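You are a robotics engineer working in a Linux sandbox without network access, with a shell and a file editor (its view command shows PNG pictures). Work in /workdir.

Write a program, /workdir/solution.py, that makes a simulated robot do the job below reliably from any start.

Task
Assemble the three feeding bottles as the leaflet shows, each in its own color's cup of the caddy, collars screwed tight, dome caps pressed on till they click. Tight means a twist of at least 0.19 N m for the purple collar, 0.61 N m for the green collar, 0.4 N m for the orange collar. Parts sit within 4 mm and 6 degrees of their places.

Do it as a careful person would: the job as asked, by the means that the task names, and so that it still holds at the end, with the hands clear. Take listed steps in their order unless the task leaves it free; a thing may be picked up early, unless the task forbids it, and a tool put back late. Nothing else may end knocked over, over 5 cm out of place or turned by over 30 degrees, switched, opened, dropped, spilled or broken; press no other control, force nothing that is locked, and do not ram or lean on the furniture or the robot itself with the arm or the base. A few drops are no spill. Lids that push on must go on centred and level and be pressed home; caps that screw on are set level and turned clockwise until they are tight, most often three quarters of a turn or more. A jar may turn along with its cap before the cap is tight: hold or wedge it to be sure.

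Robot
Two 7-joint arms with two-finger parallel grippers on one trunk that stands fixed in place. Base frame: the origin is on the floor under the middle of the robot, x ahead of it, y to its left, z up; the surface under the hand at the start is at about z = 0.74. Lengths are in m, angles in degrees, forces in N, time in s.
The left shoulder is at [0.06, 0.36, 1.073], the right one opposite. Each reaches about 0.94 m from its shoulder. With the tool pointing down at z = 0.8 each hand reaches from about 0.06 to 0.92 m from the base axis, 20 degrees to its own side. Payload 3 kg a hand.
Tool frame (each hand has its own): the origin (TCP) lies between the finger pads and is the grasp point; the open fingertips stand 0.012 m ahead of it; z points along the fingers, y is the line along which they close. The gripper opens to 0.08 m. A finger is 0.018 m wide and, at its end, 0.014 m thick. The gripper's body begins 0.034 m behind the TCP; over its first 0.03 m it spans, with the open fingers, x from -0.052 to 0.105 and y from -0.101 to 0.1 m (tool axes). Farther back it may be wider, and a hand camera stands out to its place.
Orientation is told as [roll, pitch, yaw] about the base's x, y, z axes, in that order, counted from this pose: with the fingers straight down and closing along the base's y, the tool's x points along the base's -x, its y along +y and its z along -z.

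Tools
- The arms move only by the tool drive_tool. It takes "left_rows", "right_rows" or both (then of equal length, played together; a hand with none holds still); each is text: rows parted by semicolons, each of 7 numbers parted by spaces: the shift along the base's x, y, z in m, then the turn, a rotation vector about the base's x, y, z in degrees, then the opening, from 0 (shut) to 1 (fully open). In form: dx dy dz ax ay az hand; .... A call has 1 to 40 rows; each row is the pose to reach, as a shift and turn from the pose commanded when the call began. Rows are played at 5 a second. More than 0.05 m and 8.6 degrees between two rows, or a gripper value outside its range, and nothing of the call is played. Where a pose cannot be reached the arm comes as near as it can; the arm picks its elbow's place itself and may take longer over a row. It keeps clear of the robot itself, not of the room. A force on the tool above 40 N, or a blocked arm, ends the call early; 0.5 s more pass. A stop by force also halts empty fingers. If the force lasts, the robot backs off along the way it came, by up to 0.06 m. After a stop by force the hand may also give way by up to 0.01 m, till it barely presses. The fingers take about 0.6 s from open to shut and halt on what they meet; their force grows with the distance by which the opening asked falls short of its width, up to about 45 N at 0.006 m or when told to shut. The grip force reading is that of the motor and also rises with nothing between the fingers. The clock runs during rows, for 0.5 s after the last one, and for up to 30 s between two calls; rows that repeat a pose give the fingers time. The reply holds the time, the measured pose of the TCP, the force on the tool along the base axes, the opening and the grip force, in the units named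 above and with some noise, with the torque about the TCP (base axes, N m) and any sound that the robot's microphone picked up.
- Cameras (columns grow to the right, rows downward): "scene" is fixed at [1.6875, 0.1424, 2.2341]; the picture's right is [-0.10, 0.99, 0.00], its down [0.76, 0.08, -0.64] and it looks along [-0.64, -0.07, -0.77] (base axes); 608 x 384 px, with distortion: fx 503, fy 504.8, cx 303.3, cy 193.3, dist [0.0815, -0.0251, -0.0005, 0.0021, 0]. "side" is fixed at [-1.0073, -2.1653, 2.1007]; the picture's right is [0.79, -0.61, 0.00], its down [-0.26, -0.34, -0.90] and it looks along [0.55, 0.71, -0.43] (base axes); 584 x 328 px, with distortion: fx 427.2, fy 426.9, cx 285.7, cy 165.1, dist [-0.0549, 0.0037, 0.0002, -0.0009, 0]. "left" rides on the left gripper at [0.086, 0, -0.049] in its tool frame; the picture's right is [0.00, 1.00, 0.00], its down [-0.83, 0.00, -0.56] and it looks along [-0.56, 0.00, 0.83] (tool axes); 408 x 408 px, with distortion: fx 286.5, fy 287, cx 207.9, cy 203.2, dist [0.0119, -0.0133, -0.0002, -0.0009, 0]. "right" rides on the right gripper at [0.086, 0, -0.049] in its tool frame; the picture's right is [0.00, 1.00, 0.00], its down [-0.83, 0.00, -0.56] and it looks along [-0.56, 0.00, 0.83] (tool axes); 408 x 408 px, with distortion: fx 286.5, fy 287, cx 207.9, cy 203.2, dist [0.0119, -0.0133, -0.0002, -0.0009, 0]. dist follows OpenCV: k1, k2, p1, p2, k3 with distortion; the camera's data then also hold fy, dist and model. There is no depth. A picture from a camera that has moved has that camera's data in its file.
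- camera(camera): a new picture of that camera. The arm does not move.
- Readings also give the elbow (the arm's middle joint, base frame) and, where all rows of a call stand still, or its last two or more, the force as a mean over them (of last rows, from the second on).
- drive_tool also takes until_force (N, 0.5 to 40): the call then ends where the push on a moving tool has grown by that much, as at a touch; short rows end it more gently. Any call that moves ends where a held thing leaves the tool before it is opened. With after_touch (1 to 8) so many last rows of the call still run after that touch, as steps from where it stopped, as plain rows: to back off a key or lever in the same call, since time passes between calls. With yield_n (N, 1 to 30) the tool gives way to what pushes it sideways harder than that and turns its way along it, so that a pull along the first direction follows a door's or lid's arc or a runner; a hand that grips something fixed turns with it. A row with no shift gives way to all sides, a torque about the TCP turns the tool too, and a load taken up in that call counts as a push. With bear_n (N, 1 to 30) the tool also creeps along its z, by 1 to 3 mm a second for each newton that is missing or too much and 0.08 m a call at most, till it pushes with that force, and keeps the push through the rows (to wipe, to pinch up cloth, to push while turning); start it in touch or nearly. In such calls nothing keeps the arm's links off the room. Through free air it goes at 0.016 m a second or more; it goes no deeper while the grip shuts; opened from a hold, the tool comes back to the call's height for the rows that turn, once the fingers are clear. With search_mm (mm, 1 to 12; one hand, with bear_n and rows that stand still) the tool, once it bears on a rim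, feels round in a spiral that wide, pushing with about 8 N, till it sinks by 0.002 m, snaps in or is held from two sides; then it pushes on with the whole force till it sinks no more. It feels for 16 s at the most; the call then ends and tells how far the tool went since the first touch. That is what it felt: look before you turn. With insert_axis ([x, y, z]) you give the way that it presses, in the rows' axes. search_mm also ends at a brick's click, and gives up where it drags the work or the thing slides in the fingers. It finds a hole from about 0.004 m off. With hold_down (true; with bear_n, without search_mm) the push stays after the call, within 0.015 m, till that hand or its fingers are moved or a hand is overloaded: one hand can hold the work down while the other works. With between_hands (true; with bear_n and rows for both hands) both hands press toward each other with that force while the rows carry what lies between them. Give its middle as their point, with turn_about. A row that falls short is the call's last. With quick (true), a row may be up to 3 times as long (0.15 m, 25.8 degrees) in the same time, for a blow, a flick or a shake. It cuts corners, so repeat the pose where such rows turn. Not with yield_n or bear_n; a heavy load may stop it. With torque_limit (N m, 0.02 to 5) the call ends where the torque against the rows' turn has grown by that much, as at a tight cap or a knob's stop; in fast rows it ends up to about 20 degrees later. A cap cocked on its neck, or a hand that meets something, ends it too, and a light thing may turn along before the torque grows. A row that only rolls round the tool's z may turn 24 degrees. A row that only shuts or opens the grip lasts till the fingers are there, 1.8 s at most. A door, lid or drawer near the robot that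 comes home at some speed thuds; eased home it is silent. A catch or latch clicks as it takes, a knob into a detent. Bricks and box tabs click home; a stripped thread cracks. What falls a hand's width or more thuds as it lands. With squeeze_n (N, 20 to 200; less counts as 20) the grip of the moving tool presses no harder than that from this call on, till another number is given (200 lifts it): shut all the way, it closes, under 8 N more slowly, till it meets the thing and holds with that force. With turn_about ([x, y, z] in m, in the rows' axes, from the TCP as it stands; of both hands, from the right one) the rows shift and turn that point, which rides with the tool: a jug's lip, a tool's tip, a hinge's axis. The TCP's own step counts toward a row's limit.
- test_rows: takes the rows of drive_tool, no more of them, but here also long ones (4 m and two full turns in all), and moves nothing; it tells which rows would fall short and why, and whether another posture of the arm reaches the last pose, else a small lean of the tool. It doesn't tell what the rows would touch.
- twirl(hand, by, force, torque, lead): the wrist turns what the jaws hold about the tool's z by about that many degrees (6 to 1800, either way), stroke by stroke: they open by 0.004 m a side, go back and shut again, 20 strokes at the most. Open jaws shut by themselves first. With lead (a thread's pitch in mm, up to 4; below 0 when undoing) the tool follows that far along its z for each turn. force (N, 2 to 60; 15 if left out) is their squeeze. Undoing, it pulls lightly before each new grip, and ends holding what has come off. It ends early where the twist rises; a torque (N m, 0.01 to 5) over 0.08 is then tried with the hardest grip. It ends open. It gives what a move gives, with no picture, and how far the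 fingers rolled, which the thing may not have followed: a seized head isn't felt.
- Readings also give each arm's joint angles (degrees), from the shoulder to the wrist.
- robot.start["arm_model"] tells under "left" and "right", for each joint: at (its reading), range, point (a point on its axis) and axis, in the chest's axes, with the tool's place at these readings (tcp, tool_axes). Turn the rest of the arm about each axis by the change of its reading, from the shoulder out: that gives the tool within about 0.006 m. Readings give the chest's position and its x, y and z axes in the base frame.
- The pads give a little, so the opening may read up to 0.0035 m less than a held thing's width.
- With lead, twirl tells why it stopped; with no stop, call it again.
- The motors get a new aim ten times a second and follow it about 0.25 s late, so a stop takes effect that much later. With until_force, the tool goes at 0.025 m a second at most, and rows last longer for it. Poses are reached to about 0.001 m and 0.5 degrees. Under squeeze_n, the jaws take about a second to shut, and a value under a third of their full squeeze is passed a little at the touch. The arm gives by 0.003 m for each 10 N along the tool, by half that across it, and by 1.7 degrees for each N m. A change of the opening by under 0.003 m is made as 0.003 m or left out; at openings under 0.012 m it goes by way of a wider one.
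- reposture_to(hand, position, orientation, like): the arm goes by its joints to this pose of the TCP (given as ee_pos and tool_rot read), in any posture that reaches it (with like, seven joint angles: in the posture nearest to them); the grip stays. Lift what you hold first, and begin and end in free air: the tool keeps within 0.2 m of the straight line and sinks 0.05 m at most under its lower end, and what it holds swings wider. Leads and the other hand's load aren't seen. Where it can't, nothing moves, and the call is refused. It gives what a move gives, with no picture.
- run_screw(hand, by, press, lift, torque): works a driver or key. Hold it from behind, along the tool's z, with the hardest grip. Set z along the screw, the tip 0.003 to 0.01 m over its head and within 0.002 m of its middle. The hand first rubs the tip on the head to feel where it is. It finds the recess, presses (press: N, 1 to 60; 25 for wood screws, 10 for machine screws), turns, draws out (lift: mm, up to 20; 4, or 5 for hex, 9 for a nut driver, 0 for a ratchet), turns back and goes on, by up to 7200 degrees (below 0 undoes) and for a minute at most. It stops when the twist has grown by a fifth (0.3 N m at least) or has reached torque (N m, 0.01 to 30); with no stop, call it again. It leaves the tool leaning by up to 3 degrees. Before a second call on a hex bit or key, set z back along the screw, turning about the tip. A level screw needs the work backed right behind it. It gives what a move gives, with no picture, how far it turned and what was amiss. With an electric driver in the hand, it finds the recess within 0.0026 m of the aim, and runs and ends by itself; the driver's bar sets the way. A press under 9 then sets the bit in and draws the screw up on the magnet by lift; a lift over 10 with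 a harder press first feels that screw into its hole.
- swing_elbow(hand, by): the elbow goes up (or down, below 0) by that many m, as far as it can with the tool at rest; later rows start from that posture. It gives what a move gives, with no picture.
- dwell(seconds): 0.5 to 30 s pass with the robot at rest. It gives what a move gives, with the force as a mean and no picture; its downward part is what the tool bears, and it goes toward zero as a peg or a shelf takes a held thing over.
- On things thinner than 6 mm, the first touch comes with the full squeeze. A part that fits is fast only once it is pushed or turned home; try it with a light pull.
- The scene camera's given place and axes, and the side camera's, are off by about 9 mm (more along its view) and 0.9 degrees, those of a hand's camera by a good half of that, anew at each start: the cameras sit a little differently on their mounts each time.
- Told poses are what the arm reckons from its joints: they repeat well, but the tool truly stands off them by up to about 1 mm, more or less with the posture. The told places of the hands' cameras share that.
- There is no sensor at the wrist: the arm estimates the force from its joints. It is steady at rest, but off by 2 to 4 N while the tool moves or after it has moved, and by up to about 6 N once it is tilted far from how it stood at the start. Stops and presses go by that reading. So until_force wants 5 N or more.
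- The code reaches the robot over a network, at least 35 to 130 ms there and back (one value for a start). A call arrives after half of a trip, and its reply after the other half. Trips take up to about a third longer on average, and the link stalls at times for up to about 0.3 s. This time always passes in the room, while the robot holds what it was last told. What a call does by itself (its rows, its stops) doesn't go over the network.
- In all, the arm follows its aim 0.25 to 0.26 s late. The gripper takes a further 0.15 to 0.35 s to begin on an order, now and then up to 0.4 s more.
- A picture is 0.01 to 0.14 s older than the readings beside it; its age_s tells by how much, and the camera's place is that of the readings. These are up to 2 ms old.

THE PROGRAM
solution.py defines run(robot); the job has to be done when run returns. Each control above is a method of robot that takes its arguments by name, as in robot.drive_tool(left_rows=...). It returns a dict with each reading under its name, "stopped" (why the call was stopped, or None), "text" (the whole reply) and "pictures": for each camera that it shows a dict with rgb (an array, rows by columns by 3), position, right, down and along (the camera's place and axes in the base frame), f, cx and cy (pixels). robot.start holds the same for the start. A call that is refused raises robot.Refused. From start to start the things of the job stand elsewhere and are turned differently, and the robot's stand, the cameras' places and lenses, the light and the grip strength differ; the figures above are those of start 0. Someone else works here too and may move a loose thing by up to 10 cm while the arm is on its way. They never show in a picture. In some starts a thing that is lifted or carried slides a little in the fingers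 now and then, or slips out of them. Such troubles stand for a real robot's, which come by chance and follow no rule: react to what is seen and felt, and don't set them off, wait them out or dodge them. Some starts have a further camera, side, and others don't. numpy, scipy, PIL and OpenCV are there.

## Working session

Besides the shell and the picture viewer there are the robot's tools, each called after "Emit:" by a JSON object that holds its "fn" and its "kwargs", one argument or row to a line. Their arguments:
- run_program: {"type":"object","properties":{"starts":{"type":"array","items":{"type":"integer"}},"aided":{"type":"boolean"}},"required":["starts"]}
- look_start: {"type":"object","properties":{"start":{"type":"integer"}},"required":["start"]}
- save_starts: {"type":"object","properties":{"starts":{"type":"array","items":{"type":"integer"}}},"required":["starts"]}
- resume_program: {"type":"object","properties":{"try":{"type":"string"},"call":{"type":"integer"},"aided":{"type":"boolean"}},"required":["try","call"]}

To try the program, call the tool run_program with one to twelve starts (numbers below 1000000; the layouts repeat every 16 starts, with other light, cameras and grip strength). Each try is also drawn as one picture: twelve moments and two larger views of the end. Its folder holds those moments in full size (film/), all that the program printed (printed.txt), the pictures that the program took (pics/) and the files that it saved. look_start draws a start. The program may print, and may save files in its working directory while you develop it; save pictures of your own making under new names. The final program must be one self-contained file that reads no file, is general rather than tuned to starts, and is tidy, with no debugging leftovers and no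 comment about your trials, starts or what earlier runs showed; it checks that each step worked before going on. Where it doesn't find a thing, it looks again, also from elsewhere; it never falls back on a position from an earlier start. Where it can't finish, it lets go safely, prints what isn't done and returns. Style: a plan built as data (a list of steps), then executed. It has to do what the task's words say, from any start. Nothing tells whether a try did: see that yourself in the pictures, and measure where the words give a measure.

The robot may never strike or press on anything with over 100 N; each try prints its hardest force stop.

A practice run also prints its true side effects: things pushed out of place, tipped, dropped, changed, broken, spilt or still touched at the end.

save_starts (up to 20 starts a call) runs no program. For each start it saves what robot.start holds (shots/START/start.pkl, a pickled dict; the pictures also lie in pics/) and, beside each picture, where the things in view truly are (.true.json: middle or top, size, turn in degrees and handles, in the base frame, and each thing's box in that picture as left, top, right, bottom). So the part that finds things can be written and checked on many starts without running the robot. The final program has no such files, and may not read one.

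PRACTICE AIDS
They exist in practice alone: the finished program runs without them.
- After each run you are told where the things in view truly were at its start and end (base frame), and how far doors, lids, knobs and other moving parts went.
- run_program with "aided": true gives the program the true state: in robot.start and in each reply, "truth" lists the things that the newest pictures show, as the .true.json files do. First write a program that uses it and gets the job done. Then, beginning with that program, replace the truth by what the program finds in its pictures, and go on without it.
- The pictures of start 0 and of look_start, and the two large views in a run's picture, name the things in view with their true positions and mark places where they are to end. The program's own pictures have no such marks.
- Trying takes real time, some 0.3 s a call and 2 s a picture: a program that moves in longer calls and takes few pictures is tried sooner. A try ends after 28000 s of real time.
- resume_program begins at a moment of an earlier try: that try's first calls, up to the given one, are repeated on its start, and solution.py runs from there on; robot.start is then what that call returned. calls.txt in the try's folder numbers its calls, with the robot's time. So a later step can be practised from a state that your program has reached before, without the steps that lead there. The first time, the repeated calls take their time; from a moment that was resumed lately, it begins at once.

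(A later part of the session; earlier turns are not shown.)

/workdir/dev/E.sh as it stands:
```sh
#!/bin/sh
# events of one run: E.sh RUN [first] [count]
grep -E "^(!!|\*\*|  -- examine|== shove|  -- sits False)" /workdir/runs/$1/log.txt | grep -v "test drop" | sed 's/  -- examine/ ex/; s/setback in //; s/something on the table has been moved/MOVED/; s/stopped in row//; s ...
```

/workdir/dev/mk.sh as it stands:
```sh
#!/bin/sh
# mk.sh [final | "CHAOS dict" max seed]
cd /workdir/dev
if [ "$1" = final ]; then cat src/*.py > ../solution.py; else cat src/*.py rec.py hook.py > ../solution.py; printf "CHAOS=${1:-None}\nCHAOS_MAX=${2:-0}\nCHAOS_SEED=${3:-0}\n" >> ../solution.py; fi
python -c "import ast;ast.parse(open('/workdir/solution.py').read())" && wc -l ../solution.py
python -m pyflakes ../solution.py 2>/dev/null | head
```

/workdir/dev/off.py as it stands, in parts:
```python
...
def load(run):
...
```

Emit:
{"fn": "run_program", "kwargs": {
  "starts": [2,3,9,11,12,15],
  "aided": true
}}

```text
start 2: the program crashed; ended at 1 s after 1 calls; force stops 0; side effects: none; picture: runs/040_start2/film.png
truly, at the start (base frame, m): bottle caddy middle [0.853, 0.124, 0.758], turned 93.0 degrees; purple feeding bottle middle [0.673, -0.052, 0.793], turned 84.0 degrees; bottle nipple middle [0.801, -0.319, 0.762], turned 15.0 degrees; green feeding bottle middle [0.846, -0.233, 0.793], turned 133.0 degrees; bottle nipple middle [0.718, 0.056, 0.762], turned -118.0 degrees; orange feeding bottle middle [0.584, 0.135, 0.793], turned -172.0 degrees; bottle nipple middle [0.726, -0.386, 0.762], turned -61.0 degrees; purple collar middle [0.501, 0.006, 0.752], turned 0.0 degrees; purple dome cap middle [0.805, 0.385, 0.76], turned 148.0 degrees;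 green collar middle [0.675, 0.335, 0.752], turned 29.0 degrees; green dome cap middle [0.651, -0.185, 0.76], turned 160.0 degrees; orange collar middle [0.719, -0.295, 0.752], turned -51.0 degrees; orange dome cap middle [0.668, 0.152, 0.76], turned 96.0 degrees
truly, at the end (base frame, m): bottle caddy middle [0.853, 0.124, 0.758], turned 93.0 degrees; purple feeding bottle middle [0.673, -0.052, 0.793], turned 84.0 degrees; bottle nipple middle [0.801, -0.319, 0.762], turned 15.0 degrees; green feeding bottle middle [0.846, -0.233, 0.793], turned 133.0 degrees; bottle nipple middle [0.718, 0.056, 0.762], turned -118.0 degrees; orange feeding bottle middle [0.584, 0.135, 0.793], turned -172.0 degrees; bottle nipple middle [0.726, -0.386, 0.762], turned -61.0 degrees; purple collar middle [0.501, 0.006, 0.752], turned 0.0 degrees; purple dome cap middle [0.805, 0.385, 0.76], turned 148.0 degrees; green collar middle [0.675, 0.335, 0.752], turned 29.0 degrees; green dome cap middle [0.651, -0.185, 0.76], turned 160.0 degrees; orange collar middle [0.719, -0.295, 0.752], turned -51.0 degrees; orange dome cap middle [0.668, 0.152, 0.76], turned 96.0 degrees
    s.log(f"#{s.n} [{rep['clock']:.0f}] {h[0].upper()} {n}r p={rep[h+'_ee_pos']} r={rep[h+'_tool_rot']} F={rep[h+'_contact_force']} Tz={rep[h+'_ft_torque'][2]} w={rep[h+'_gripper_width']} q={[round(v) for v in rep[h+'_joint angles']]} {o or ''}")
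    ~~~~~^^^^^^^^^^^^^^^^^^^^^^^^^^^^^^^^^^^^^^^^^^^^^^^^^^^^^^^^^^^^^^^^^^^^^^^^^^^^^^^^^^^^^^^^^^^^^^^^^^^^^^^^^^^^^^^^^^^^^^^^^^^^^^^^^^^^^^^^^^^^^^^^^^^^^^^^^^^^^^^^^^^^^^^^^^^^^^^^^^^^^^^^^^^^^^^^^^^^^^^^^^^^^^^^^^^^^^^^^^^^^^^^^^^^^^^^^^^^^
  File "solution.py", line 2121, in log
    def log(s,*a): print(*a,file=s.f,flush=True)
                   ~~~~~^^^^^^^^^^^^^^^^^^^^^^^^
TypeError: run.<locals>._p() got an unexpected keyword argument 'file'

During handling of the above exception, another exception occurred:

Traceback (most recent call last):
  File "solution.py", line 2210, in run
    try: _run(rob)
         ~~~~^^^^^
  File "solution.py", line 2102, in run
    if not any(attempt(job, 'looking round', 'survey') for _ in range(2)):
           ~~~^^^^^^^^^^^^^^^^^^^^^^^^^^^^^^^^^^^^^^^^^^^^^^^^^^^^^^^^^^^
  File "solution.py", line 2102, in <genexpr>
    if not any(attempt(job, 'looking round', 'survey') for _ in range(2)):
               ~~~~~~~^^^^^^^^^^^^^^^^^^^^^^^^^^^^^^^^
  File "solution.py", line 2093, in attempt
    getattr(job, action)(*arguments)
    ~~~~~~~~~~~~~~~~~~~~^^^^^^^^^^^^
  File "solution.py", line 2166, in w
    if not getattr(e,'told',0): rob.log('!! EXC in',name,repr(e),_tb.format_exc()); e.told=1
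                                ~~~~~~~^^^^^^^^^^^^^^^^^^^^^^^^^^^^^^^^^^^^^^^^^^^
  File "solution.py", line 2121, in log
    def log(s,*a): print(*a,file=s.f,flush=True)
                   ~~~~~^^^^^^^^^^^^^^^^^^^^^^^^
TypeError: run.<locals>._p() got an unexpected keyword argument 'file'

During handling of the above exception, another exception occurred:

Traceback (most recent call last):
  File "solution.py", line 2211, in run
    except Exception: rob.log(_tb.format_exc()); builtins.print(_tb.format_exc()[-300:])
                      ~~~~~~~^^^^^^^^^^^^^^^^^^
  File "solution.py", line 2121, in log
    def log(s,*a): print(*a,file=s.f,flush=True)
                   ~~~~~^^^^^^^^^^^^^^^^^^^^^^^^
TypeError: run.<locals>._p() got an unexpected keyword argument 'file'

start 3: the program crashed; ended at 2 s after 1 calls; force stops 0; side effects: none; picture: runs/040_start3/film.png
truly, at the start (base frame, m): bottle caddy middle [0.681, -0.172, 0.758], turned -84.0 degrees; purple feeding bottle middle [0.744, 0.092, 0.793], turned -164.0 degrees; bottle nipple middle [0.718, -0.362, 0.762], turned 42.0 degrees; green feeding bottle middle [0.686, -0.515, 0.793], turned -111.0 degrees; bottle nipple middle [0.538, -0.016, 0.762], turned 2.0 degrees; orange feeding bottle middle [0.843, 0.145, 0.793], turned -161.0 degrees; bottle nipple middle [0.546, -0.268, 0.762], turned 157.0 degrees; purple collar middle [0.453, -0.533, 0.752], turned 51.0 degrees; purple dome cap middle [0.504, -0.095, 0.76], turned 162.0 degrees; green collar middle [0.561, 0.112, 0.752], turned -116.0 degrees; green dome cap middle [0.414, -0.114, 0.76], turned -127.0 degrees; orange collar middle [0.842, -0.485, 0.752], turned -44.0 degrees; orange dome cap middle [0.456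, -0.255, 0.76], turned -61.0 degrees; leaflet middle [0.915, -0.16, 0.873], turned -91.0 degrees
truly, at the end (base frame, m): bottle caddy middle [0.681, -0.172, 0.758], turned -84.0 degrees; purple feeding bottle middle [0.744, 0.092, 0.793], turned -164.0 degrees; bottle nipple middle [0.718, -0.362, 0.762], turned 42.0 degrees; green feeding bottle middle [0.686, -0.515, 0.793], turned -111.0 degrees; bottle nipple middle [0.538, -0.016, 0.762], turned 2.0 degrees; orange feeding bottle middle [0.843, 0.145, 0.793], turned -161.0 degrees; bottle nipple middle [0.546, -0.268, 0.762], turned 157.0 degrees; purple collar middle [0.453, -0.533, 0.752], turned 51.0 degrees; purple dome cap middle [0.504, -0.095, 0.76], turned 162.0 degrees; green collar middle [0.561, 0.112, 0.752], turned -116.0 degrees; green dome cap middle [0.414, -0.114, 0.76], turned -127.0 degrees; orange collar middle [0.842, -0.485, 0.752], turned -44.0 degrees; orange dome cap middle [0.456, -0.255, 0.76], turned -61.0 degrees; leaflet middle [0.915, -0.16, 0.873], turned -91.0 degrees
    s.log(f"#{s.n} [{rep['clock']:.0f}] {h[0].upper()} {n}r p={rep[h+'_ee_pos']} r={rep[h+'_tool_rot']} F={rep[h+'_contact_force']} Tz={rep[h+'_ft_torque'][2]} w={rep[h+'_gripper_width']} q={[round(v) for v in rep[h+'_joint angles']]} {o or ''}")
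    ~~~~~^^^^^^^^^^^^^^^^^^^^^^^^^^^^^^^^^^^^^^^^^^^^^^^^^^^^^^^^^^^^^^^^^^^^^^^^^^^^^^^^^^^^^^^^^^^^^^^^^^^^^^^^^^^^^^^^^^^^^^^^^^^^^^^^^^^^^^^^^^^^^^^^^^^^^^^^^^^^^^^^^^^^^^^^^^^^^^^^^^^^^^^^^^^^^^^^^^^^^^^^^^^^^^^^^^^^^^^^^^^^^^^^^^^^^^^^^^^^^
  File "solution.py", line 2121, in log
    def log(s,*a): print(*a,file=s.f,flush=True)
                   ~~~~~^^^^^^^^^^^^^^^^^^^^^^^^
TypeError: run.<locals>._p() got an unexpected keyword argument 'file'

During handling of the above exception, another exception occurred:

Traceback (most recent call last):
  File "solution.py", line 2210, in run
    try: _run(rob)
         ~~~~^^^^^
  File "solution.py", line 2102, in run
    if not any(attempt(job, 'looking round', 'survey') for _ in range(2)):
           ~~~^^^^^^^^^^^^^^^^^^^^^^^^^^^^^^^^^^^^^^^^^^^^^^^^^^^^^^^^^^^
  File "solution.py", line 2102, in <genexpr>
    if not any(attempt(job, 'looking round', 'survey') for _ in range(2)):
               ~~~~~~~^^^^^^^^^^^^^^^^^^^^^^^^^^^^^^^^
  File "solution.py", line 2093, in attempt
    getattr(job, action)(*arguments)
    ~~~~~~~~~~~~~~~~~~~~^^^^^^^^^^^^
  File "solution.py", line 2166, in w
    if not getattr(e,'told',0): rob.log('!! EXC in',name,repr(e),_tb.format_exc()); e.told=1
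                                ~~~~~~~^^^^^^^^^^^^^^^^^^^^^^^^^^^^^^^^^^^^^^^^^^^
  File "solution.py", line 2121, in log
    def log(s,*a): print(*a,file=s.f,flush=True)
                   ~~~~~^^^^^^^^^^^^^^^^^^^^^^^^
TypeError: run.<locals>._p() got an unexpected keyword argument 'file'

During handling of the above exception, another exception occurred:

Traceback (most recent call last):
  File "solution.py", line 2211, in run
    except Exception: rob.log(_tb.format_exc()); builtins.print(_tb.format_exc()[-300:])
                      ~~~~~~~^^^^^^^^^^^^^^^^^^
  File "solution.py", line 2121, in log
    def log(s,*a): print(*a,file=s.f,flush=True)
                   ~~~~~^^^^^^^^^^^^^^^^^^^^^^^^
TypeError: run.<locals>._p() got an unexpected keyword argument 'file'

start 9: the program crashed; ended at 1 s after 1 calls; force stops 0; side effects: none; picture: runs/040_start9/film.png
truly, at the start (base frame, m): bottle caddy middle [0.754, -0.004, 0.758], turned -100.0 degrees; purple feeding bottle middle [0.72, 0.215, 0.793], turned 5.0 degrees; bottle nipple middle [0.703, -0.374, 0.762], turned 93.0 degrees; green feeding bottle middle [0.621, -0.23, 0.793], turned 63.0 degrees; bottle nipple middle [0.621, 0.092, 0.762], turned 28.0 degrees; orange feeding bottle middle [0.361, 0.103, 0.793], turned -33.0 degrees; bottle nipple middle [0.639, -0.056, 0.762], turned 62.0 degrees; purple collar middle [0.499, -0.276, 0.752], turned -160.0 degrees; purple dome cap middle [0.46, 0.313, 0.76], turned -134.0 degrees; green collar middle [0.767, 0.311, 0.752], turned 76.0 degrees; green dome cap middle [0.592, -0.371, 0.76], turned 57.0 degrees; orange collar middle [0.902, -0.317, 0.752], turned 3.0 degrees; orange dome cap middle [0.527, -0.122, 0.76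], turned -93.0 degrees
truly, at the end (base frame, m): bottle caddy middle [0.754, -0.004, 0.758], turned -100.0 degrees; purple feeding bottle middle [0.72, 0.215, 0.793], turned 5.0 degrees; bottle nipple middle [0.703, -0.374, 0.762], turned 93.0 degrees; green feeding bottle middle [0.621, -0.23, 0.793], turned 63.0 degrees; bottle nipple middle [0.621, 0.092, 0.762], turned 28.0 degrees; orange feeding bottle middle [0.361, 0.103, 0.793], turned -33.0 degrees; bottle nipple middle [0.639, -0.056, 0.762], turned 62.0 degrees; purple collar middle [0.499, -0.276, 0.752], turned -160.0 degrees; purple dome cap middle [0.46, 0.313, 0.76], turned -134.0 degrees; green collar middle [0.767, 0.311, 0.752], turned 76.0 degrees; green dome cap middle [0.592, -0.371, 0.76], turned 57.0 degrees; orange collar middle [0.902, -0.317, 0.752], turned 3.0 degrees; orange dome cap middle [0.527, -0.122, 0.76], turned -93.0 degrees
    s.log(f"#{s.n} [{rep['clock']:.0f}] {h[0].upper()} {n}r p={rep[h+'_ee_pos']} r={rep[h+'_tool_rot']} F={rep[h+'_contact_force']} Tz={rep[h+'_ft_torque'][2]} w={rep[h+'_gripper_width']} q={[round(v) for v in rep[h+'_joint angles']]} {o or ''}")
    ~~~~~^^^^^^^^^^^^^^^^^^^^^^^^^^^^^^^^^^^^^^^^^^^^^^^^^^^^^^^^^^^^^^^^^^^^^^^^^^^^^^^^^^^^^^^^^^^^^^^^^^^^^^^^^^^^^^^^^^^^^^^^^^^^^^^^^^^^^^^^^^^^^^^^^^^^^^^^^^^^^^^^^^^^^^^^^^^^^^^^^^^^^^^^^^^^^^^^^^^^^^^^^^^^^^^^^^^^^^^^^^^^^^^^^^^^^^^^^^^^^
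  File "solution.py", line 2121, in log
    def log(s,*a): print(*a,file=s.f,flush=True)
                   ~~~~~^^^^^^^^^^^^^^^^^^^^^^^^
TypeError: run.<locals>._p() got an unexpected keyword argument 'file'

During handling of the above exception, another exception occurred:

Traceback (most recent call last):
  File "solution.py", line 2210, in run
    try: _run(rob)
         ~~~~^^^^^
  File "solution.py", line 2102, in run
    if not any(attempt(job, 'looking round', 'survey') for _ in range(2)):
           ~~~^^^^^^^^^^^^^^^^^^^^^^^^^^^^^^^^^^^^^^^^^^^^^^^^^^^^^^^^^^^
  File "solution.py", line 2102, in <genexpr>
    if not any(attempt(job, 'looking round', 'survey') for _ in range(2)):
               ~~~~~~~^^^^^^^^^^^^^^^^^^^^^^^^^^^^^^^^
  File "solution.py", line 2093, in attempt
    getattr(job, action)(*arguments)
    ~~~~~~~~~~~~~~~~~~~~^^^^^^^^^^^^
  File "solution.py", line 2166, in w
    if not getattr(e,'told',0): rob.log('!! EXC in',name,repr(e),_tb.format_exc()); e.told=1
                                ~~~~~~~^^^^^^^^^^^^^^^^^^^^^^^^^^^^^^^^^^^^^^^^^^^
  File "solution.py", line 2121, in log
    def log(s,*a): print(*a,file=s.f,flush=True)
                   ~~~~~^^^^^^^^^^^^^^^^^^^^^^^^
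TypeError: run.<locals>._p() got an unexpected keyword argument 'file'

During handling of the above exception, another exception occurred:

Traceback (most recent call last):
  File "solution.py", line 2211, in run
    except Exception: rob.log(_tb.format_exc()); builtins.print(_tb.format_exc()[-300:])
                      ~~~~~~~^^^^^^^^^^^^^^^^^^
  File "solution.py", line 2121, in log
    def log(s,*a): print(*a,file=s.f,flush=True)
                   ~~~~~^^^^^^^^^^^^^^^^^^^^^^^^
TypeError: run.<locals>._p() got an unexpected keyword argument 'file'

start 11: the program crashed; ended at 1 s after 1 calls; force stops 0; side effects: none; picture: runs/040_start11/film.png
truly, at the start (base frame, m): bottle caddy middle [0.63, -0.122, 0.758], turned -82.0 degrees; purple feeding bottle middle [0.66, 0.065, 0.793], turned 12.0 degrees; bottle nipple middle [0.439, -0.482, 0.762], turned 71.0 degrees; green feeding bottle middle [0.518, -0.281, 0.793], turned 5.0 degrees; bottle nipple middle [0.643, 0.223, 0.762], turned -89.0 degrees; orange feeding bottle middle [0.774, -0.131, 0.793], turned 59.0 degrees; bottle nipple middle [0.802, -0.253, 0.762], turned -151.0 degrees; purple collar middle [0.532, -0.496, 0.752], turned -139.0 degrees; purple dome cap middle [0.567, 0.203, 0.76], turned 170.0 degrees; green collar middle [0.741, -0.005, 0.752], turned -12.0 degrees; green dome cap middle [0.853, -0.543, 0.76], turned 115.0 degrees; orange collar middle [0.791, -0.363, 0.752], turned 54.0 degrees; orange dome cap middle [0.576, 0.066, 0.76], turned 114.0 degrees
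truly, at the end (base frame, m): bottle caddy middle [0.63, -0.122, 0.758], turned -82.0 degrees; purple feeding bottle middle [0.66, 0.065, 0.793], turned 12.0 degrees; bottle nipple middle [0.439, -0.482, 0.762], turned 71.0 degrees; green feeding bottle middle [0.518, -0.281, 0.793], turned 5.0 degrees; bottle nipple middle [0.643, 0.223, 0.762], turned -89.0 degrees; orange feeding bottle middle [0.774, -0.131, 0.793], turned 59.0 degrees; bottle nipple middle [0.802, -0.253, 0.762], turned -151.0 degrees; purple collar middle [0.532, -0.496, 0.752], turned -139.0 degrees; purple dome cap middle [0.567, 0.203, 0.76], turned 170.0 degrees; green collar middle [0.741, -0.005, 0.752], turned -12.0 degrees; green dome cap middle [0.853, -0.543, 0.76], turned 115.0 degrees; orange collar middle [0.791, -0.363, 0.752], turned 54.0 degrees; orange dome cap middle [0.576, 0.066, 0.76], turned 114.0 degrees
    s.log(f"#{s.n} [{rep['clock']:.0f}] {h[0].upper()} {n}r p={rep[h+'_ee_pos']} r={rep[h+'_tool_rot']} F={rep[h+'_contact_force']} Tz={rep[h+'_ft_torque'][2]} w={rep[h+'_gripper_width']} q={[round(v) for v in rep[h+'_joint angles']]} {o or ''}")
    ~~~~~^^^^^^^^^^^^^^^^^^^^^^^^^^^^^^^^^^^^^^^^^^^^^^^^^^^^^^^^^^^^^^^^^^^^^^^^^^^^^^^^^^^^^^^^^^^^^^^^^^^^^^^^^^^^^^^^^^^^^^^^^^^^^^^^^^^^^^^^^^^^^^^^^^^^^^^^^^^^^^^^^^^^^^^^^^^^^^^^^^^^^^^^^^^^^^^^^^^^^^^^^^^^^^^^^^^^^^^^^^^^^^^^^^^^^^^^^^^^^
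  File "solution.py", line 2121, in log
    def log(s,*a): print(*a,file=s.f,flush=True)
                   ~~~~~^^^^^^^^^^^^^^^^^^^^^^^^
TypeError: run.<locals>._p() got an unexpected keyword argument 'file'

During handling of the above exception, another exception occurred:

Traceback (most recent call last):
  File "solution.py", line 2210, in run
    try: _run(rob)
         ~~~~^^^^^
  File "solution.py", line 2102, in run
    if not any(attempt(job, 'looking round', 'survey') for _ in range(2)):
           ~~~^^^^^^^^^^^^^^^^^^^^^^^^^^^^^^^^^^^^^^^^^^^^^^^^^^^^^^^^^^^
  File "solution.py", line 2102, in <genexpr>
    if not any(attempt(job, 'looking round', 'survey') for _ in range(2)):
               ~~~~~~~^^^^^^^^^^^^^^^^^^^^^^^^^^^^^^^^
  File "solution.py", line 2093, in attempt
    getattr(job, action)(*arguments)
    ~~~~~~~~~~~~~~~~~~~~^^^^^^^^^^^^
  File "solution.py", line 2166, in w
    if not getattr(e,'told',0): rob.log('!! EXC in',name,repr(e),_tb.format_exc()); e.told=1
                                ~~~~~~~^^^^^^^^^^^^^^^^^^^^^^^^^^^^^^^^^^^^^^^^^^^
  File "solution.py", line 2121, in log
    def log(s,*a): print(*a,file=s.f,flush=True)
                   ~~~~~^^^^^^^^^^^^^^^^^^^^^^^^
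TypeError: run.<locals>._p() got an unexpected keyword argument 'file'

During handling of the above exception, another exception occurred:

Traceback (most recent call last):
  File "solution.py", line 2211, in run
    except Exception: rob.log(_tb.format_exc()); builtins.print(_tb.format_exc()[-300:])
                      ~~~~~~~^^^^^^^^^^^^^^^^^^
  File "solution.py", line 2121, in log
    def log(s,*a): print(*a,file=s.f,flush=True)
                   ~~~~~^^^^^^^^^^^^^^^^^^^^^^^^
TypeError: run.<locals>._p() got an unexpected keyword argument 'file'

start 12: the program crashed; ended at 1 s after 1 calls; force stops 0; side effects: none; picture: runs/040_start12/film.png
truly, at the start (base frame, m): bottle caddy middle [0.656, -0.051, 0.758], turned 0.0 degrees; purple feeding bottle middle [0.653, 0.134, 0.793], turned -139.0 degrees; bottle nipple middle [0.411, -0.227, 0.762], turned -66.0 degrees; green feeding bottle middle [0.476, -0.122, 0.793], turned -5.0 degrees; bottle nipple middle [0.672, 0.294, 0.762], turned 34.0 degrees; orange feeding bottle middle [0.789, 0.205, 0.793], turned -12.0 degrees; bottle nipple middle [0.676, -0.213, 0.762], turned 50.0 degrees; purple collar middle [0.774, -0.447, 0.752], turned 45.0 degrees; purple dome cap middle [0.437, -0.007, 0.76], turned -74.0 degrees; green collar middle [0.458, 0.113, 0.752], turned -38.0 degrees; green dome cap middle [0.348, -0.34, 0.76], turned -96.0 degrees; orange collar middle [0.5, -0.264, 0.752], turned 78.0 degrees; orange dome cap middle [0.581, -0.21, 0.76], turned 2.0 degrees
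truly, at the end (base frame, m): bottle caddy middle [0.656, -0.051, 0.758], turned 0.0 degrees; purple feeding bottle middle [0.653, 0.134, 0.793], turned -139.0 degrees; bottle nipple middle [0.411, -0.227, 0.762], turned -66.0 degrees; green feeding bottle middle [0.476, -0.122, 0.793], turned -5.0 degrees; bottle nipple middle [0.672, 0.294, 0.762], turned 34.0 degrees; orange feeding bottle middle [0.789, 0.205, 0.793], turned -12.0 degrees; bottle nipple middle [0.676, -0.213, 0.762], turned 50.0 degrees; purple collar middle [0.774, -0.447, 0.752], turned 45.0 degrees; purple dome cap middle [0.437, -0.007, 0.76], turned -74.0 degrees; green collar middle [0.458, 0.113, 0.752], turned -38.0 degrees; green dome cap middle [0.348, -0.34, 0.76], turned -96.0 degrees; orange collar middle [0.5, -0.264, 0.752], turned 78.0 degrees; orange dome cap middle [0.581, -0.21, 0.76], turned 2.0 degrees
    s.log(f"#{s.n} [{rep['clock']:.0f}] {h[0].upper()} {n}r p={rep[h+'_ee_pos']} r={rep[h+'_tool_rot']} F={rep[h+'_contact_force']} Tz={rep[h+'_ft_torque'][2]} w={rep[h+'_gripper_width']} q={[round(v) for v in rep[h+'_joint angles']]} {o or ''}")
    ~~~~~^^^^^^^^^^^^^^^^^^^^^^^^^^^^^^^^^^^^^^^^^^^^^^^^^^^^^^^^^^^^^^^^^^^^^^^^^^^^^^^^^^^^^^^^^^^^^^^^^^^^^^^^^^^^^^^^^^^^^^^^^^^^^^^^^^^^^^^^^^^^^^^^^^^^^^^^^^^^^^^^^^^^^^^^^^^^^^^^^^^^^^^^^^^^^^^^^^^^^^^^^^^^^^^^^^^^^^^^^^^^^^^^^^^^^^^^^^^^^
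  File "solution.py", line 2121, in log
    def log(s,*a): print(*a,file=s.f,flush=True)
                   ~~~~~^^^^^^^^^^^^^^^^^^^^^^^^
TypeError: run.<locals>._p() got an unexpected keyword argument 'file'

During handling of the above exception, another exception occurred:

Traceback (most recent call last):
  File "solution.py", line 2210, in run
    try: _run(rob)
         ~~~~^^^^^
  File "solution.py", line 2102, in run
    if not any(attempt(job, 'looking round', 'survey') for _ in range(2)):
           ~~~^^^^^^^^^^^^^^^^^^^^^^^^^^^^^^^^^^^^^^^^^^^^^^^^^^^^^^^^^^^
  File "solution.py", line 2102, in <genexpr>
    if not any(attempt(job, 'looking round', 'survey') for _ in range(2)):
               ~~~~~~~^^^^^^^^^^^^^^^^^^^^^^^^^^^^^^^^
  File "solution.py", line 2093, in attempt
    getattr(job, action)(*arguments)
    ~~~~~~~~~~~~~~~~~~~~^^^^^^^^^^^^
  File "solution.py", line 2166, in w
    if not getattr(e,'told',0): rob.log('!! EXC in',name,repr(e),_tb.format_exc()); e.told=1
                                ~~~~~~~^^^^^^^^^^^^^^^^^^^^^^^^^^^^^^^^^^^^^^^^^^^
  File "solution.py", line 2121, in log
    def log(s,*a): print(*a,file=s.f,flush=True)
                   ~~~~~^^^^^^^^^^^^^^^^^^^^^^^^
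TypeError: run.<locals>._p() got an unexpected keyword argument 'file'

During handling of the above exception, another exception occurred:

Traceback (most recent call last):
  File "solution.py", line 2211, in run
    except Exception: rob.log(_tb.format_exc()); builtins.print(_tb.format_exc()[-300:])
                      ~~~~~~~^^^^^^^^^^^^^^^^^^
  File "solution.py", line 2121, in log
    def log(s,*a): print(*a,file=s.f,flush=True)
                   ~~~~~^^^^^^^^^^^^^^^^^^^^^^^^
TypeError: run.<locals>._p() got an unexpected keyword argument 'file'

start 15: the program crashed; ended at 1 s after 1 calls; force stops 0; side effects: none; picture: runs/040_start15/film.png
truly, at the start (base frame, m): bottle caddy middle [0.685, -0.052, 0.758], turned -90.0 degrees; purple feeding bottle middle [0.862, 0.24, 0.793], turned -55.0 degrees; bottle nipple middle [0.566, 0.025, 0.762], turned -170.0 degrees; green feeding bottle middle [0.696, -0.447, 0.793], turned 157.0 degrees; bottle nipple middle [0.443, 0.023, 0.762], turned 176.0 degrees; orange feeding bottle middle [0.398, 0.209, 0.793], turned 169.0 degrees; bottle nipple middle [0.43, -0.202, 0.762], turned -87.0 degrees; purple collar middle [0.673, -0.287, 0.752], turned 73.0 degrees; purple dome cap middle [0.69, 0.19, 0.76], turned 112.0 degrees; green collar middle [0.547, 0.209, 0.752], turned 34.0 degrees; green dome cap middle [0.518, -0.095, 0.76], turned -147.0 degrees; orange collar middle [0.519, -0.222, 0.752], turned -16.0 degrees; orange dome cap middle [0.596, 0.363, 0.76], turned 122.0 degrees
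truly, at the end (base frame, m): bottle caddy middle [0.685, -0.052, 0.758], turned -90.0 degrees; purple feeding bottle middle [0.862, 0.24, 0.793], turned -55.0 degrees; bottle nipple middle [0.566, 0.025, 0.762], turned -170.0 degrees; green feeding bottle middle [0.696, -0.447, 0.793], turned 157.0 degrees; bottle nipple middle [0.443, 0.023, 0.762], turned 176.0 degrees; orange feeding bottle middle [0.398, 0.209, 0.793], turned 169.0 degrees; bottle nipple middle [0.43, -0.202, 0.762], turned -87.0 degrees; purple collar middle [0.673, -0.287, 0.752], turned 73.0 degrees; purple dome cap middle [0.69, 0.19, 0.76], turned 112.0 degrees; green collar middle [0.547, 0.209, 0.752], turned 34.0 degrees; green dome cap middle [0.518, -0.095, 0.76], turned -147.0 degrees; orange collar middle [0.519, -0.222, 0.752], turned -16.0 degrees; orange dome cap middle [0.596, 0.363, 0.76], turned 122.0 degrees
    s.log(f"#{s.n} [{rep['clock']:.0f}] {h[0].upper()} {n}r p={rep[h+'_ee_pos']} r={rep[h+'_tool_rot']} F={rep[h+'_contact_force']} Tz={rep[h+'_ft_torque'][2]} w={rep[h+'_gripper_width']} q={[round(v) for v in rep[h+'_joint angles']]} {o or ''}")
    ~~~~~^^^^^^^^^^^^^^^^^^^^^^^^^^^^^^^^^^^^^^^^^^^^^^^^^^^^^^^^^^^^^^^^^^^^^^^^^^^^^^^^^^^^^^^^^^^^^^^^^^^^^^^^^^^^^^^^^^^^^^^^^^^^^^^^^^^^^^^^^^^^^^^^^^^^^^^^^^^^^^^^^^^^^^^^^^^^^^^^^^^^^^^^^^^^^^^^^^^^^^^^^^^^^^^^^^^^^^^^^^^^^^^^^^^^^^^^^^^^^
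  File "solution.py", line 2121, in log
    def log(s,*a): print(*a,file=s.f,flush=True)
                   ~~~~~^^^^^^^^^^^^^^^^^^^^^^^^
TypeError: run.<locals>._p() got an unexpected keyword argument 'file'

During handling of the above exception, another exception occurred:

Traceback (most recent call last):
  File "solution.py", line 2210, in run
    try: _run(rob)
         ~~~~^^^^^
  File "solution.py", line 2102, in run
    if not any(attempt(job, 'looking round', 'survey') for _ in range(2)):
           ~~~^^^^^^^^^^^^^^^^^^^^^^^^^^^^^^^^^^^^^^^^^^^^^^^^^^^^^^^^^^^
  File "solution.py", line 2102, in <genexpr>
    if not any(attempt(job, 'looking round', 'survey') for _ in range(2)):
               ~~~~~~~^^^^^^^^^^^^^^^^^^^^^^^^^^^^^^^^
  File "solution.py", line 2093, in attempt
    getattr(job, action)(*arguments)
    ~~~~~~~~~~~~~~~~~~~~^^^^^^^^^^^^
  File "solution.py", line 2166, in w
    if not getattr(e,'told',0): rob.log('!! EXC in',name,repr(e),_tb.format_exc()); e.told=1
                                ~~~~~~~^^^^^^^^^^^^^^^^^^^^^^^^^^^^^^^^^^^^^^^^^^^
  File "solution.py", line 2121, in log
    def log(s,*a): print(*a,file=s.f,flush=True)
                   ~~~~~^^^^^^^^^^^^^^^^^^^^^^^^
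TypeError: run.<locals>._p() got an unexpected keyword argument 'file'

During handling of the above exception, another exception occurred:

Traceback (most recent call last):
  File "solution.py", line 2211, in run
    except Exception: rob.log(_tb.format_exc()); builtins.print(_tb.format_exc()[-300:])
                      ~~~~~~~^^^^^^^^^^^^^^^^^^
  File "solution.py", line 2121, in log
    def log(s,*a): print(*a,file=s.f,flush=True)
                   ~~~~~^^^^^^^^^^^^^^^^^^^^^^^^
TypeError: run.<locals>._p() got an unexpected keyword argument 'file'
```

```bash
cd /workdir/dev; sed -i "s/    def log(s,\*a): print(\*a,file=s.f,flush=True)/    def log(s,*a): s.f.write(' '.join(map(str,a))+'\\\\n'); s.f.flush()/" rec.py; grep -n "def log" rec.py
cat > smoke.py <<'EOF'
# runs solution.py against a robot that refuses after a few calls
import pickle,runpy,os,tempfile
st=pickle.load(open('/workdir/shots/2/start.pkl','rb'))
class R:
    class Refused(Exception): pass
    start=st; n=0
    def __getattr__(s,name):
        def call(**k):
            s.n+=1
            if s.n>4: raise s.Refused('smoke')
            return dict(st,text='',stopped=None)
        return call
os.chdir(tempfile.mkdtemp()); runpy.run_path('/workdir/solution.py')['run'](R())
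EOF
echo 'python smoke.py 2>&1 | tail -3 | cut -c1-200' >> mk.sh; ./mk.sh "dict(bottle=0.15,nipple=0.2,collar=0.45,dome=0.45,assembly=0.25)" 3 102; rm -rf ../runs/040_*/pics
```

```text
7:    def log(s,*a): s.f.write(' '.join(map(str,a))+'\n'); s.f.flush()
2215 ../solution.py
Not done: everything. (2 setbacks)
```

Emit:
{"fn": "run_program", "kwargs": {
  "starts": [2,3,9,12,15],
  "aided": true
}}

```text
start 2: the program ran to its end; ended at 3251 s after 1625 calls; force stops 1, the hardest at 40 N; side effects: none; picture: runs/041_start2/film.png
truly, at the start (base frame, m): bottle caddy middle [0.853, 0.124, 0.758], turned 93.0 degrees; purple feeding bottle middle [0.673, -0.052, 0.793], turned 84.0 degrees; bottle nipple middle [0.801, -0.319, 0.762], turned 15.0 degrees; green feeding bottle middle [0.846, -0.233, 0.793], turned 133.0 degrees; bottle nipple middle [0.718, 0.056, 0.762], turned -118.0 degrees; orange feeding bottle middle [0.584, 0.135, 0.793], turned -172.0 degrees; bottle nipple middle [0.726, -0.386, 0.762], turned -61.0 degrees; purple collar middle [0.501, 0.006, 0.752], turned 0.0 degrees; purple dome cap middle [0.805, 0.385, 0.76], turned 148.0 degrees; green collar middle [0.675, 0.335, 0.752], turned 29.0 degrees; green dome cap middle [0.651, -0.185, 0.76], turned 160.0 degrees; orange collar middle [0.719, -0.295, 0.752], turned -51.0 degrees; orange dome cap middle [0.668, 0.152, 0.76], turned 96.0 degrees
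truly, at the end (base frame, m): bottle caddy middle [0.809, 0.131, 0.758], turned 75.0 degrees; purple feeding bottle middle [0.788, 0.048, 0.802], turned -126.0 degrees; bottle nipple middle [0.81, 0.132, 0.872], turned 146.0 degrees; green feeding bottle middle [0.809, 0.131, 0.802], turned -108.0 degrees; bottle nipple middle [0.788, 0.047, 0.872], turned 42.0 degrees; orange feeding bottle middle [0.583, 0.27, 0.768], turned -65.0 degrees; bottle nipple middle [0.647, 0.299, 0.766], turned 115.0 degrees; purple collar middle [0.788, 0.048, 0.856], turned 118.0 degrees; purple dome cap middle [0.788, 0.048, 0.882], turned 123.0 degrees; green collar middle [0.809, 0.131, 0.856], turned -32.0 degrees; green dome cap middle [0.809, 0.131, 0.882], turned -172.0 degrees; orange collar middle [0.637, 0.295, 0.767], turned 115.0 degrees; orange dome cap middle [0.668, 0.152, 0.76], turned 96.0 degrees
Not done: nipple on the orange cup; collar on the orange cup; orange collar screwed down; orange collar tight; orange dome clicked on (19 setbacks)

start 3: the program ran to its end; ended at 1458 s after 823 calls; force stops 0; side effects: none; picture: runs/041_start3/film.png
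truly, at the start (base frame, m): bottle caddy middle [0.681, -0.172, 0.758], turned -84.0 degrees; purple feeding bottle middle [0.744, 0.092, 0.793], turned -164.0 degrees; bottle nipple middle [0.718, -0.362, 0.762], turned 42.0 degrees; green feeding bottle middle [0.686, -0.515, 0.793], turned -111.0 degrees; bottle nipple middle [0.538, -0.016, 0.762], turned 2.0 degrees; orange feeding bottle middle [0.843, 0.145, 0.793], turned -161.0 degrees; bottle nipple middle [0.546, -0.268, 0.762], turned 157.0 degrees; purple collar middle [0.453, -0.533, 0.752], turned 51.0 degrees; purple dome cap middle [0.504, -0.095, 0.76], turned 162.0 degrees; green collar middle [0.561, 0.112, 0.752], turned -116.0 degrees; green dome cap middle [0.414, -0.114, 0.76], turned -127.0 degrees; orange collar middle [0.842, -0.485, 0.752], turned -44.0 degrees; orange dome cap middle [0.456, -0.255, 0.76], turned -61.0 degrees; leaflet middle [0.915, -0.16, 0.873], turned -91.0 degrees
truly, at the end (base frame, m): bottle caddy middle [0.682, -0.172, 0.758], turned -84.0 degrees; purple feeding bottle middle [0.672, -0.086, 0.802], turned -38.0 degrees; bottle nipple middle [0.784, -0.239, 0.757], turned -134.0 degrees; green feeding bottle middle [0.729, -0.213, 0.791], turned 47.0 degrees; bottle nipple middle [0.691, -0.256, 0.872], turned -125.0 degrees; orange feeding bottle middle [0.691, -0.257, 0.802], turned 132.0 degrees; bottle nipple middle [0.672, -0.087, 0.872], turned -48.0 degrees; purple collar middle [0.672, -0.086, 0.856], turned 179.0 degrees; purple dome cap middle [0.672, -0.086, 0.882], turned 162.0 degrees; green collar middle [0.771, -0.234, 0.765], turned -91.0 degrees; green dome cap middle [0.414, -0.114, 0.76], turned -127.0 degrees; orange collar middle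 [0.842, -0.485, 0.752], turned -44.0 degrees; orange dome cap middle [0.456, -0.255, 0.76], turned -61.0 degrees
Not done: green collar tight; collar on the orange cup; orange collar screwed down; orange collar tight; green dome clicked on; orange dome clicked on (18 setbacks)

start 9: the program ran to its end; ended at 1277 s after 806 calls; force stops 0; side effects: none; picture: runs/041_start9/film.png
truly, at the start (base frame, m): bottle caddy middle [0.754, -0.004, 0.758], turned -100.0 degrees; purple feeding bottle middle [0.72, 0.215, 0.793], turned 5.0 degrees; bottle nipple middle [0.703, -0.374, 0.762], turned 93.0 degrees; green feeding bottle middle [0.621, -0.23, 0.793], turned 63.0 degrees; bottle nipple middle [0.621, 0.092, 0.762], turned 28.0 degrees; orange feeding bottle middle [0.361, 0.103, 0.793], turned -33.0 degrees; bottle nipple middle [0.639, -0.056, 0.762], turned 62.0 degrees; purple collar middle [0.499, -0.276, 0.752], turned -160.0 degrees; purple dome cap middle [0.46, 0.313, 0.76], turned -134.0 degrees; green collar middle [0.767, 0.311, 0.752], turned 76.0 degrees; green dome cap middle [0.592, -0.371, 0.76], turned 57.0 degrees; orange collar middle [0.902, -0.317, 0.752], turned 3.0 degrees; orange dome cap middle [0.527, -0.122, 0.76], turned -93.0 degrees
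truly, at the end (base frame, m): bottle caddy middle [0.755, -0.003, 0.758], turned -100.0 degrees; purple feeding bottle middle [0.77, 0.08, 0.802], turned 175.0 degrees; bottle nipple middle [0.74, -0.088, 0.872], turned 117.0 degrees; green feeding bottle middle [0.8, -0.04, 0.793], turned -69.0 degrees; bottle nipple middle [0.771, 0.08, 0.872], turned -149.0 degrees; orange feeding bottle middle [0.74, -0.089, 0.803], turned -67.0 degrees; bottle nipple middle [0.859, -0.041, 0.756], turned -57.0 degrees; purple collar middle [0.77, 0.08, 0.856], turned 155.0 degrees; purple dome cap middle [0.77, 0.08, 0.882], turned 143.0 degrees; green collar middle [0.846, -0.041, 0.765], turned 149.0 degrees; green dome cap middle [0.592, -0.371, 0.76], turned 57.0 degrees; orange collar middle [0.902, -0.317, 0.752], turned 3.0 degrees; orange dome cap middle [0.527, -0.122, 0.76], turned -93.0 degrees
Not done: green collar tight; collar on the orange cup; orange collar screwed down; orange collar tight; green dome clicked on; orange dome clicked on (18 setbacks)

start 12: the program ran to its end; ended at 1998 s after 1243 calls; force stops 0; side effects: none; picture: runs/041_start12/film.png
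truly, at the start (base frame, m): bottle caddy middle [0.656, -0.051, 0.758], turned 0.0 degrees; purple feeding bottle middle [0.653, 0.134, 0.793], turned -139.0 degrees; bottle nipple middle [0.411, -0.227, 0.762], turned -66.0 degrees; green feeding bottle middle [0.476, -0.122, 0.793], turned -5.0 degrees; bottle nipple middle [0.672, 0.294, 0.762], turned 34.0 degrees; orange feeding bottle middle [0.789, 0.205, 0.793], turned -12.0 degrees; bottle nipple middle [0.676, -0.213, 0.762], turned 50.0 degrees; purple collar middle [0.774, -0.447, 0.752], turned 45.0 degrees; purple dome cap middle [0.437, -0.007, 0.76], turned -74.0 degrees; green collar middle [0.458, 0.113, 0.752], turned -38.0 degrees; green dome cap middle [0.348, -0.34, 0.76], turned -96.0 degrees; orange collar middle [0.5, -0.264, 0.752], turned 78.0 degrees; orange dome cap middle [0.581, -0.21, 0.76], turned 2.0 degrees
truly, at the end (base frame, m): bottle caddy middle [0.657, -0.051, 0.758], turned 0.0 degrees; purple feeding bottle middle [0.571, -0.051, 0.802], turned -20.0 degrees; bottle nipple middle [0.741, -0.052, 0.872], turned -8.0 degrees; green feeding bottle middle [0.657, -0.051, 0.802], turned 172.0 degrees; bottle nipple middle [0.657, -0.05, 0.872], turned 144.0 degrees; orange feeding bottle middle [0.741, -0.051, 0.802], turned 95.0 degrees; bottle nipple middle [0.571, -0.05, 0.872], turned -148.0 degrees; purple collar middle [0.571, -0.051, 0.856], turned -5.0 degrees; purple dome cap middle [0.571, -0.051, 0.882], turned -85.0 degrees; green collar middle [0.657, -0.051, 0.856], turned -122.0 degrees; green dome cap middle [0.657, -0.051, 0.882], turned -45.0 degrees; orange collar middle [0.741, -0.051, 0.856], turned 11.0 degrees; orange dome cap middle [0.741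, -0.051, 0.882], turned 10.0 degrees
Done. (10 setbacks)

start 15: the program ran to its end; ended at 1603 s after 973 calls; force stops 0; side effects: none; picture: runs/041_start15/film.png
truly, at the start (base frame, m): bottle caddy middle [0.685, -0.052, 0.758], turned -90.0 degrees; purple feeding bottle middle [0.862, 0.24, 0.793], turned -55.0 degrees; bottle nipple middle [0.566, 0.025, 0.762], turned -170.0 degrees; green feeding bottle middle [0.696, -0.447, 0.793], turned 157.0 degrees; bottle nipple middle [0.443, 0.023, 0.762], turned 176.0 degrees; orange feeding bottle middle [0.398, 0.209, 0.793], turned 169.0 degrees; bottle nipple middle [0.43, -0.202, 0.762], turned -87.0 degrees; purple collar middle [0.673, -0.287, 0.752], turned 73.0 degrees; purple dome cap middle [0.69, 0.19, 0.76], turned 112.0 degrees; green collar middle [0.547, 0.209, 0.752], turned 34.0 degrees; green dome cap middle [0.518, -0.095, 0.76], turned -147.0 degrees; orange collar middle [0.519, -0.222, 0.752], turned -16.0 degrees; orange dome cap middle [0.596, 0.363, 0.76], turned 122.0 degrees
truly, at the end (base frame, m): bottle caddy middle [0.685, -0.052, 0.758], turned -90.0 degrees; purple feeding bottle middle [0.684, 0.033, 0.802], turned 85.0 degrees; bottle nipple middle [0.684, 0.034, 0.872], turned -6.0 degrees; green feeding bottle middle [0.685, -0.053, 0.802], turned -19.0 degrees; bottle nipple middle [0.683, -0.135, 0.872], turned 91.0 degrees; orange feeding bottle middle [0.683, -0.136, 0.802], turned -66.0 degrees; bottle nipple middle [0.685, -0.053, 0.872], turned 59.0 degrees; purple collar middle [0.684, 0.033, 0.856], turned 40.0 degrees; purple dome cap middle [0.684, 0.033, 0.882], turned 100.0 degrees; green collar middle [0.685, -0.053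, 0.856], turned -81.0 degrees; green dome cap middle [0.685, -0.053, 0.882], turned -150.0 degrees; orange collar middle [0.683, -0.136, 0.856], turned -101.0 degrees; orange dome cap middle [0.683, -0.136, 0.882], turned 83.0 degrees
Done. (5 setbacks)
```

```bash
cd /workdir; for s in 2 3 9; do echo "# $s"; dev/E.sh 041_start$s 1 22; done
```

```text
# 2
** dropped nipple 7 of 10
 ex True orange [ 0.526 -0.212 0.755] nipple [ 0.5266 -0.2132 0.74 ] lean=0.0 s=0.91 err=[ 1.6 -0.2 0.6] tilt=0
** dropped purple collar 6 of 9
 ex True purple [ 0.669 -0.077 0.757] purple collar [ 0.6621 -0.0799 0.7638] lean=180.0 s=0.94 err=[ 2.1 0.1 -0.1] tilt=180
 ex True purple [ 0.58 -0.04 0.768] purple collar [ 0.5745 -0.0497 0.767 ] lean=90.0 s=0.89 err=[ 1.7 -0.2 0. ] tilt=90
 ex True purple [ 0.56 -0.021 0.752] purple collar [ 0.5608 -0.0206 0.74 ] lean=0.0 s=0.93 err=[ 1.8 0.4 -0.1] tilt=0
** dropped purple collar 5 of 8
 ex True purple [ 0.773 -0.142 0.757] purple collar [ 0.7747 -0.1468 0.74 ] lean=0.0 s=0.94 err=[ 1.7 0.2 -0.1] tilt=0
 -- sits False 1v purple collar [0.787 0.0493 0.8509] lean=0.4 s=0.96 err=[-0.1 0.4 0.8] tilt=0
 -- sits False 3v purple collar [0.787 0.0493 0.8509] lean=0.4 s=0.96 err=[-0.1 0.4 0.8] tilt=0
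!! seat the purple collar does not sit right
 -- sits False 1v green collar [0.8101 0.1314 0.8554] lean=0.5 s=0.85 err=[0. 1.4 5.3] tilt=0
 -- sits False 3v green collar [0.8101 0.1314 0.8554] lean=0.5 s=0.85 err=[0. 1.4 5.3] tilt=0
!! seat the green collar does not sit right
 -- sits False 1v orange collar [0.8315 0.213 0.8515] lean=0.2 s=0.77 err=[-0.5 -0.1 1.4] tilt=0
 -- sits False 3v orange collar [0.8315 0.213 0.8515] lean=0.2 s=0.77 err=[-0.5 -0.1 1.4] tilt=0
!! seat the orange collar does not sit right
 -- sits False 3v orange collar [0.8315 0.213 0.8515] lean=0.2 s=0.77 err=[-0.5 -0.1 1.4] tilt=0
!! aim_point the orange bottle is not as it was left
      2 !! set_down MOVED
 ex True orange [0.81 0.2 0.88] orange collar [0.832 0.2139 0.8675] lean=177.4 s=0.96 err=[ 0.5 1.2 -6.4] tilt=0
 ex False orange [ 0.873 -0.08 0.858] 
# 3
** dropped nipple 3 of 6
 ex True orange [ 0.676 -0.092 0.866] nipple [ 0.6675 -0.0853 0.8621] lean=58.7 s=0.61 err=[ 1.9 -0.8 0.9] tilt=59
 ex True orange [0.42 0.04 0.763] nipple [0.4183 0.0406 0.74 ] lean=0.0 s=0.68 err=[-0.7 0.6 0.6] tilt=0
** dropped purple collar 10 of 13
 ex True purple [ 0.493 -0.093 0.758] purple dome [ 0.4947 -0.0956 0.74 ] lean=0.0 s=0.80 err=[ 1.7 -0.6 0.5] tilt=0
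 ex True purple [ 0.585 -0.065 0.758] purple collar [ 0.5854 -0.0714 0.74 ] lean=0.0 s=0.89 err=[ 2.4 -0.4 -0.1] tilt=0
** dropped green bottle nipple green collar 11 of 14
 ex True green [ 0.753 -0.224 0.784] green assembly [ 0.6895 -0.1927 0.8171] lean=119.0 s=0.87 err=[ 2.2 -0.2 0.5] tilt=119
== shove green assembly
!! shove the green assembly cannot be reached
== shove green assembly
!! shove the green assembly cannot be reached
== shove green assembly
!! shove the green assembly cannot be reached
== shove green assembly
!! shove the green assembly cannot be reached
== shove green assembly
!! shove the green assembly cannot be reached
== shove green assembly
!! shove the green assembly cannot be reached
== shove green assembly
!! shove the green assembly cannot be reached
# 9
** dropped purple bottle nipple purple collar 7 of 10
 ex True purple [0.492 0.054 0.759] purple assembly [0.4968 0.048 0.74 ] lean=0.0 s=0.85 err=[ 0.8 -0. 0. ] tilt=0
** dropped green bottle nipple green collar 6 of 9
 ex True green [ 0.845 -0.042 0.763] green assembly [ 0.7559 -0.0373 0.8212] lean=121.9 s=0.91 err=[0.9 1.6 0.2] tilt=121
== shove green assembly
!! shove the green assembly cannot be reached
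== shove green assembly
!! shove the green assembly cannot be reached
== shove green assembly
!! shove the green assembly cannot be reached
== shove green assembly
!! shove the green assembly cannot be reached
== shove green assembly
!! shove the green assembly cannot be reached
== shove green assembly
!! shove the green assembly cannot be reached
== shove green assembly
!! shove the green assembly cannot be reached
== shove green assembly
!! shove the green assembly cannot be reached
== shove green assembly
!! shove the green assembly cannot be reached
```

```bash
cd /workdir; f=runs/041_start2/log.txt; n=$(grep -n 'sits False' $f | head -1 | cut -d: -f1); head -$((n+14)) $f | tail -34 | grep -E "^(==|  --|!!|#[0-9]+ pic)" | sed -E 's/ +/ /g' | cut -c1-150; grep -E "aim_point.*cup|take_stock" $f | sed -E 's/ +/ /g; s/missing \[[^]]*\]//' | cut -c1-150 | head -9
```

```text
== put_on left purple
#526 pic 105 left
 -- see_held purple collar [0.7911 0.0508 0.9252] lean=0.4 s=0.96 err=[0. 0.9 1.1] tilt=0 in tool [ 0.7 0.1 18.5] [ 0.2 -0.3]
 -- sight True purple bottle [0.7874 0.0503 0.749 ] lean=0.0 s=0.82 err=[ 0.4 1.3 -0. ] tilt=0
 -- sight True nipple [0.7874 0.0488 0.849 ] lean=0.0 s=0.90 err=[ 0.4 -0.2 -0.4] tilt=0
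 -- aim_point [0.7874 0.0495 0.799 ] 
#533 pic 106 left
 -- sits False 1v purple collar [0.787 0.0493 0.8509] lean=0.4 s=0.96 err=[-0.1 0.4 0.8] tilt=0
#538 pic 107 left
#541 pic 108 left
#545 pic 109 left
 -- sits False 3v purple collar [0.787 0.0493 0.8509] lean=0.4 s=0.96 err=[-0.1 0.4 0.8] tilt=0
!! setback in seat the purple collar does not sit right
 -- aim_point [0.7862 0.05 0.749 ] purple cup [0.7862 0.05 0.749 ] lean=0.0 s=0.88 err=[-0.8 1.1 0. ] tilt=0
 -- aim_point [0.8086 0.1323 0.749 ] green cup [0.8086 0.1323 0.749 ] lean=0.0 s=0.82 err=[-0.4 1.3 0. ] tilt=0
 -- aim_point [0.8302 0.2138 0.749 ] orange cup [0.8302 0.2138 0.749 ] lean=0.0 s=0.85 err=[-0.8 0.7 0. ] tilt=0
 -- take_stock 8 loose,  cup green cup [0.8099 0.1322 0.749 ] lean=0.0 s=0.84 err=[0.9 1.2 0. ] tilt=0
 -- take_stock 6 loose,  cup green cup [0.8101 0.1323 0.749 ] lean=0.0 s=0.84 err=[1.1 1.3 0. ] tilt=0
 -- take_stock 6 loose,  cup green cup [0.8102 0.1323 0.749 ] lean=0.0 s=0.84 err=[1.2 1.3 0. ] tilt=0
 -- take_stock 6 loose,  cup green cup [0.8106 0.1325 0.749 ] lean=0.0 s=0.82 err=[1.6 1.5 0. ] tilt=0
 -- aim_point [0.7871 0.0499 0.749 ] purple cup [0.7871 0.0499 0.749 ] lean=0.0 s=0.76 err=[0.1 1. 0. ] tilt=0
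 -- take_stock 5 loose,  cup green cup [0.8107 0.1321 0.749 ] lean=0.0 s=0.83 err=[1.7 1.1 0. ] tilt=0
```

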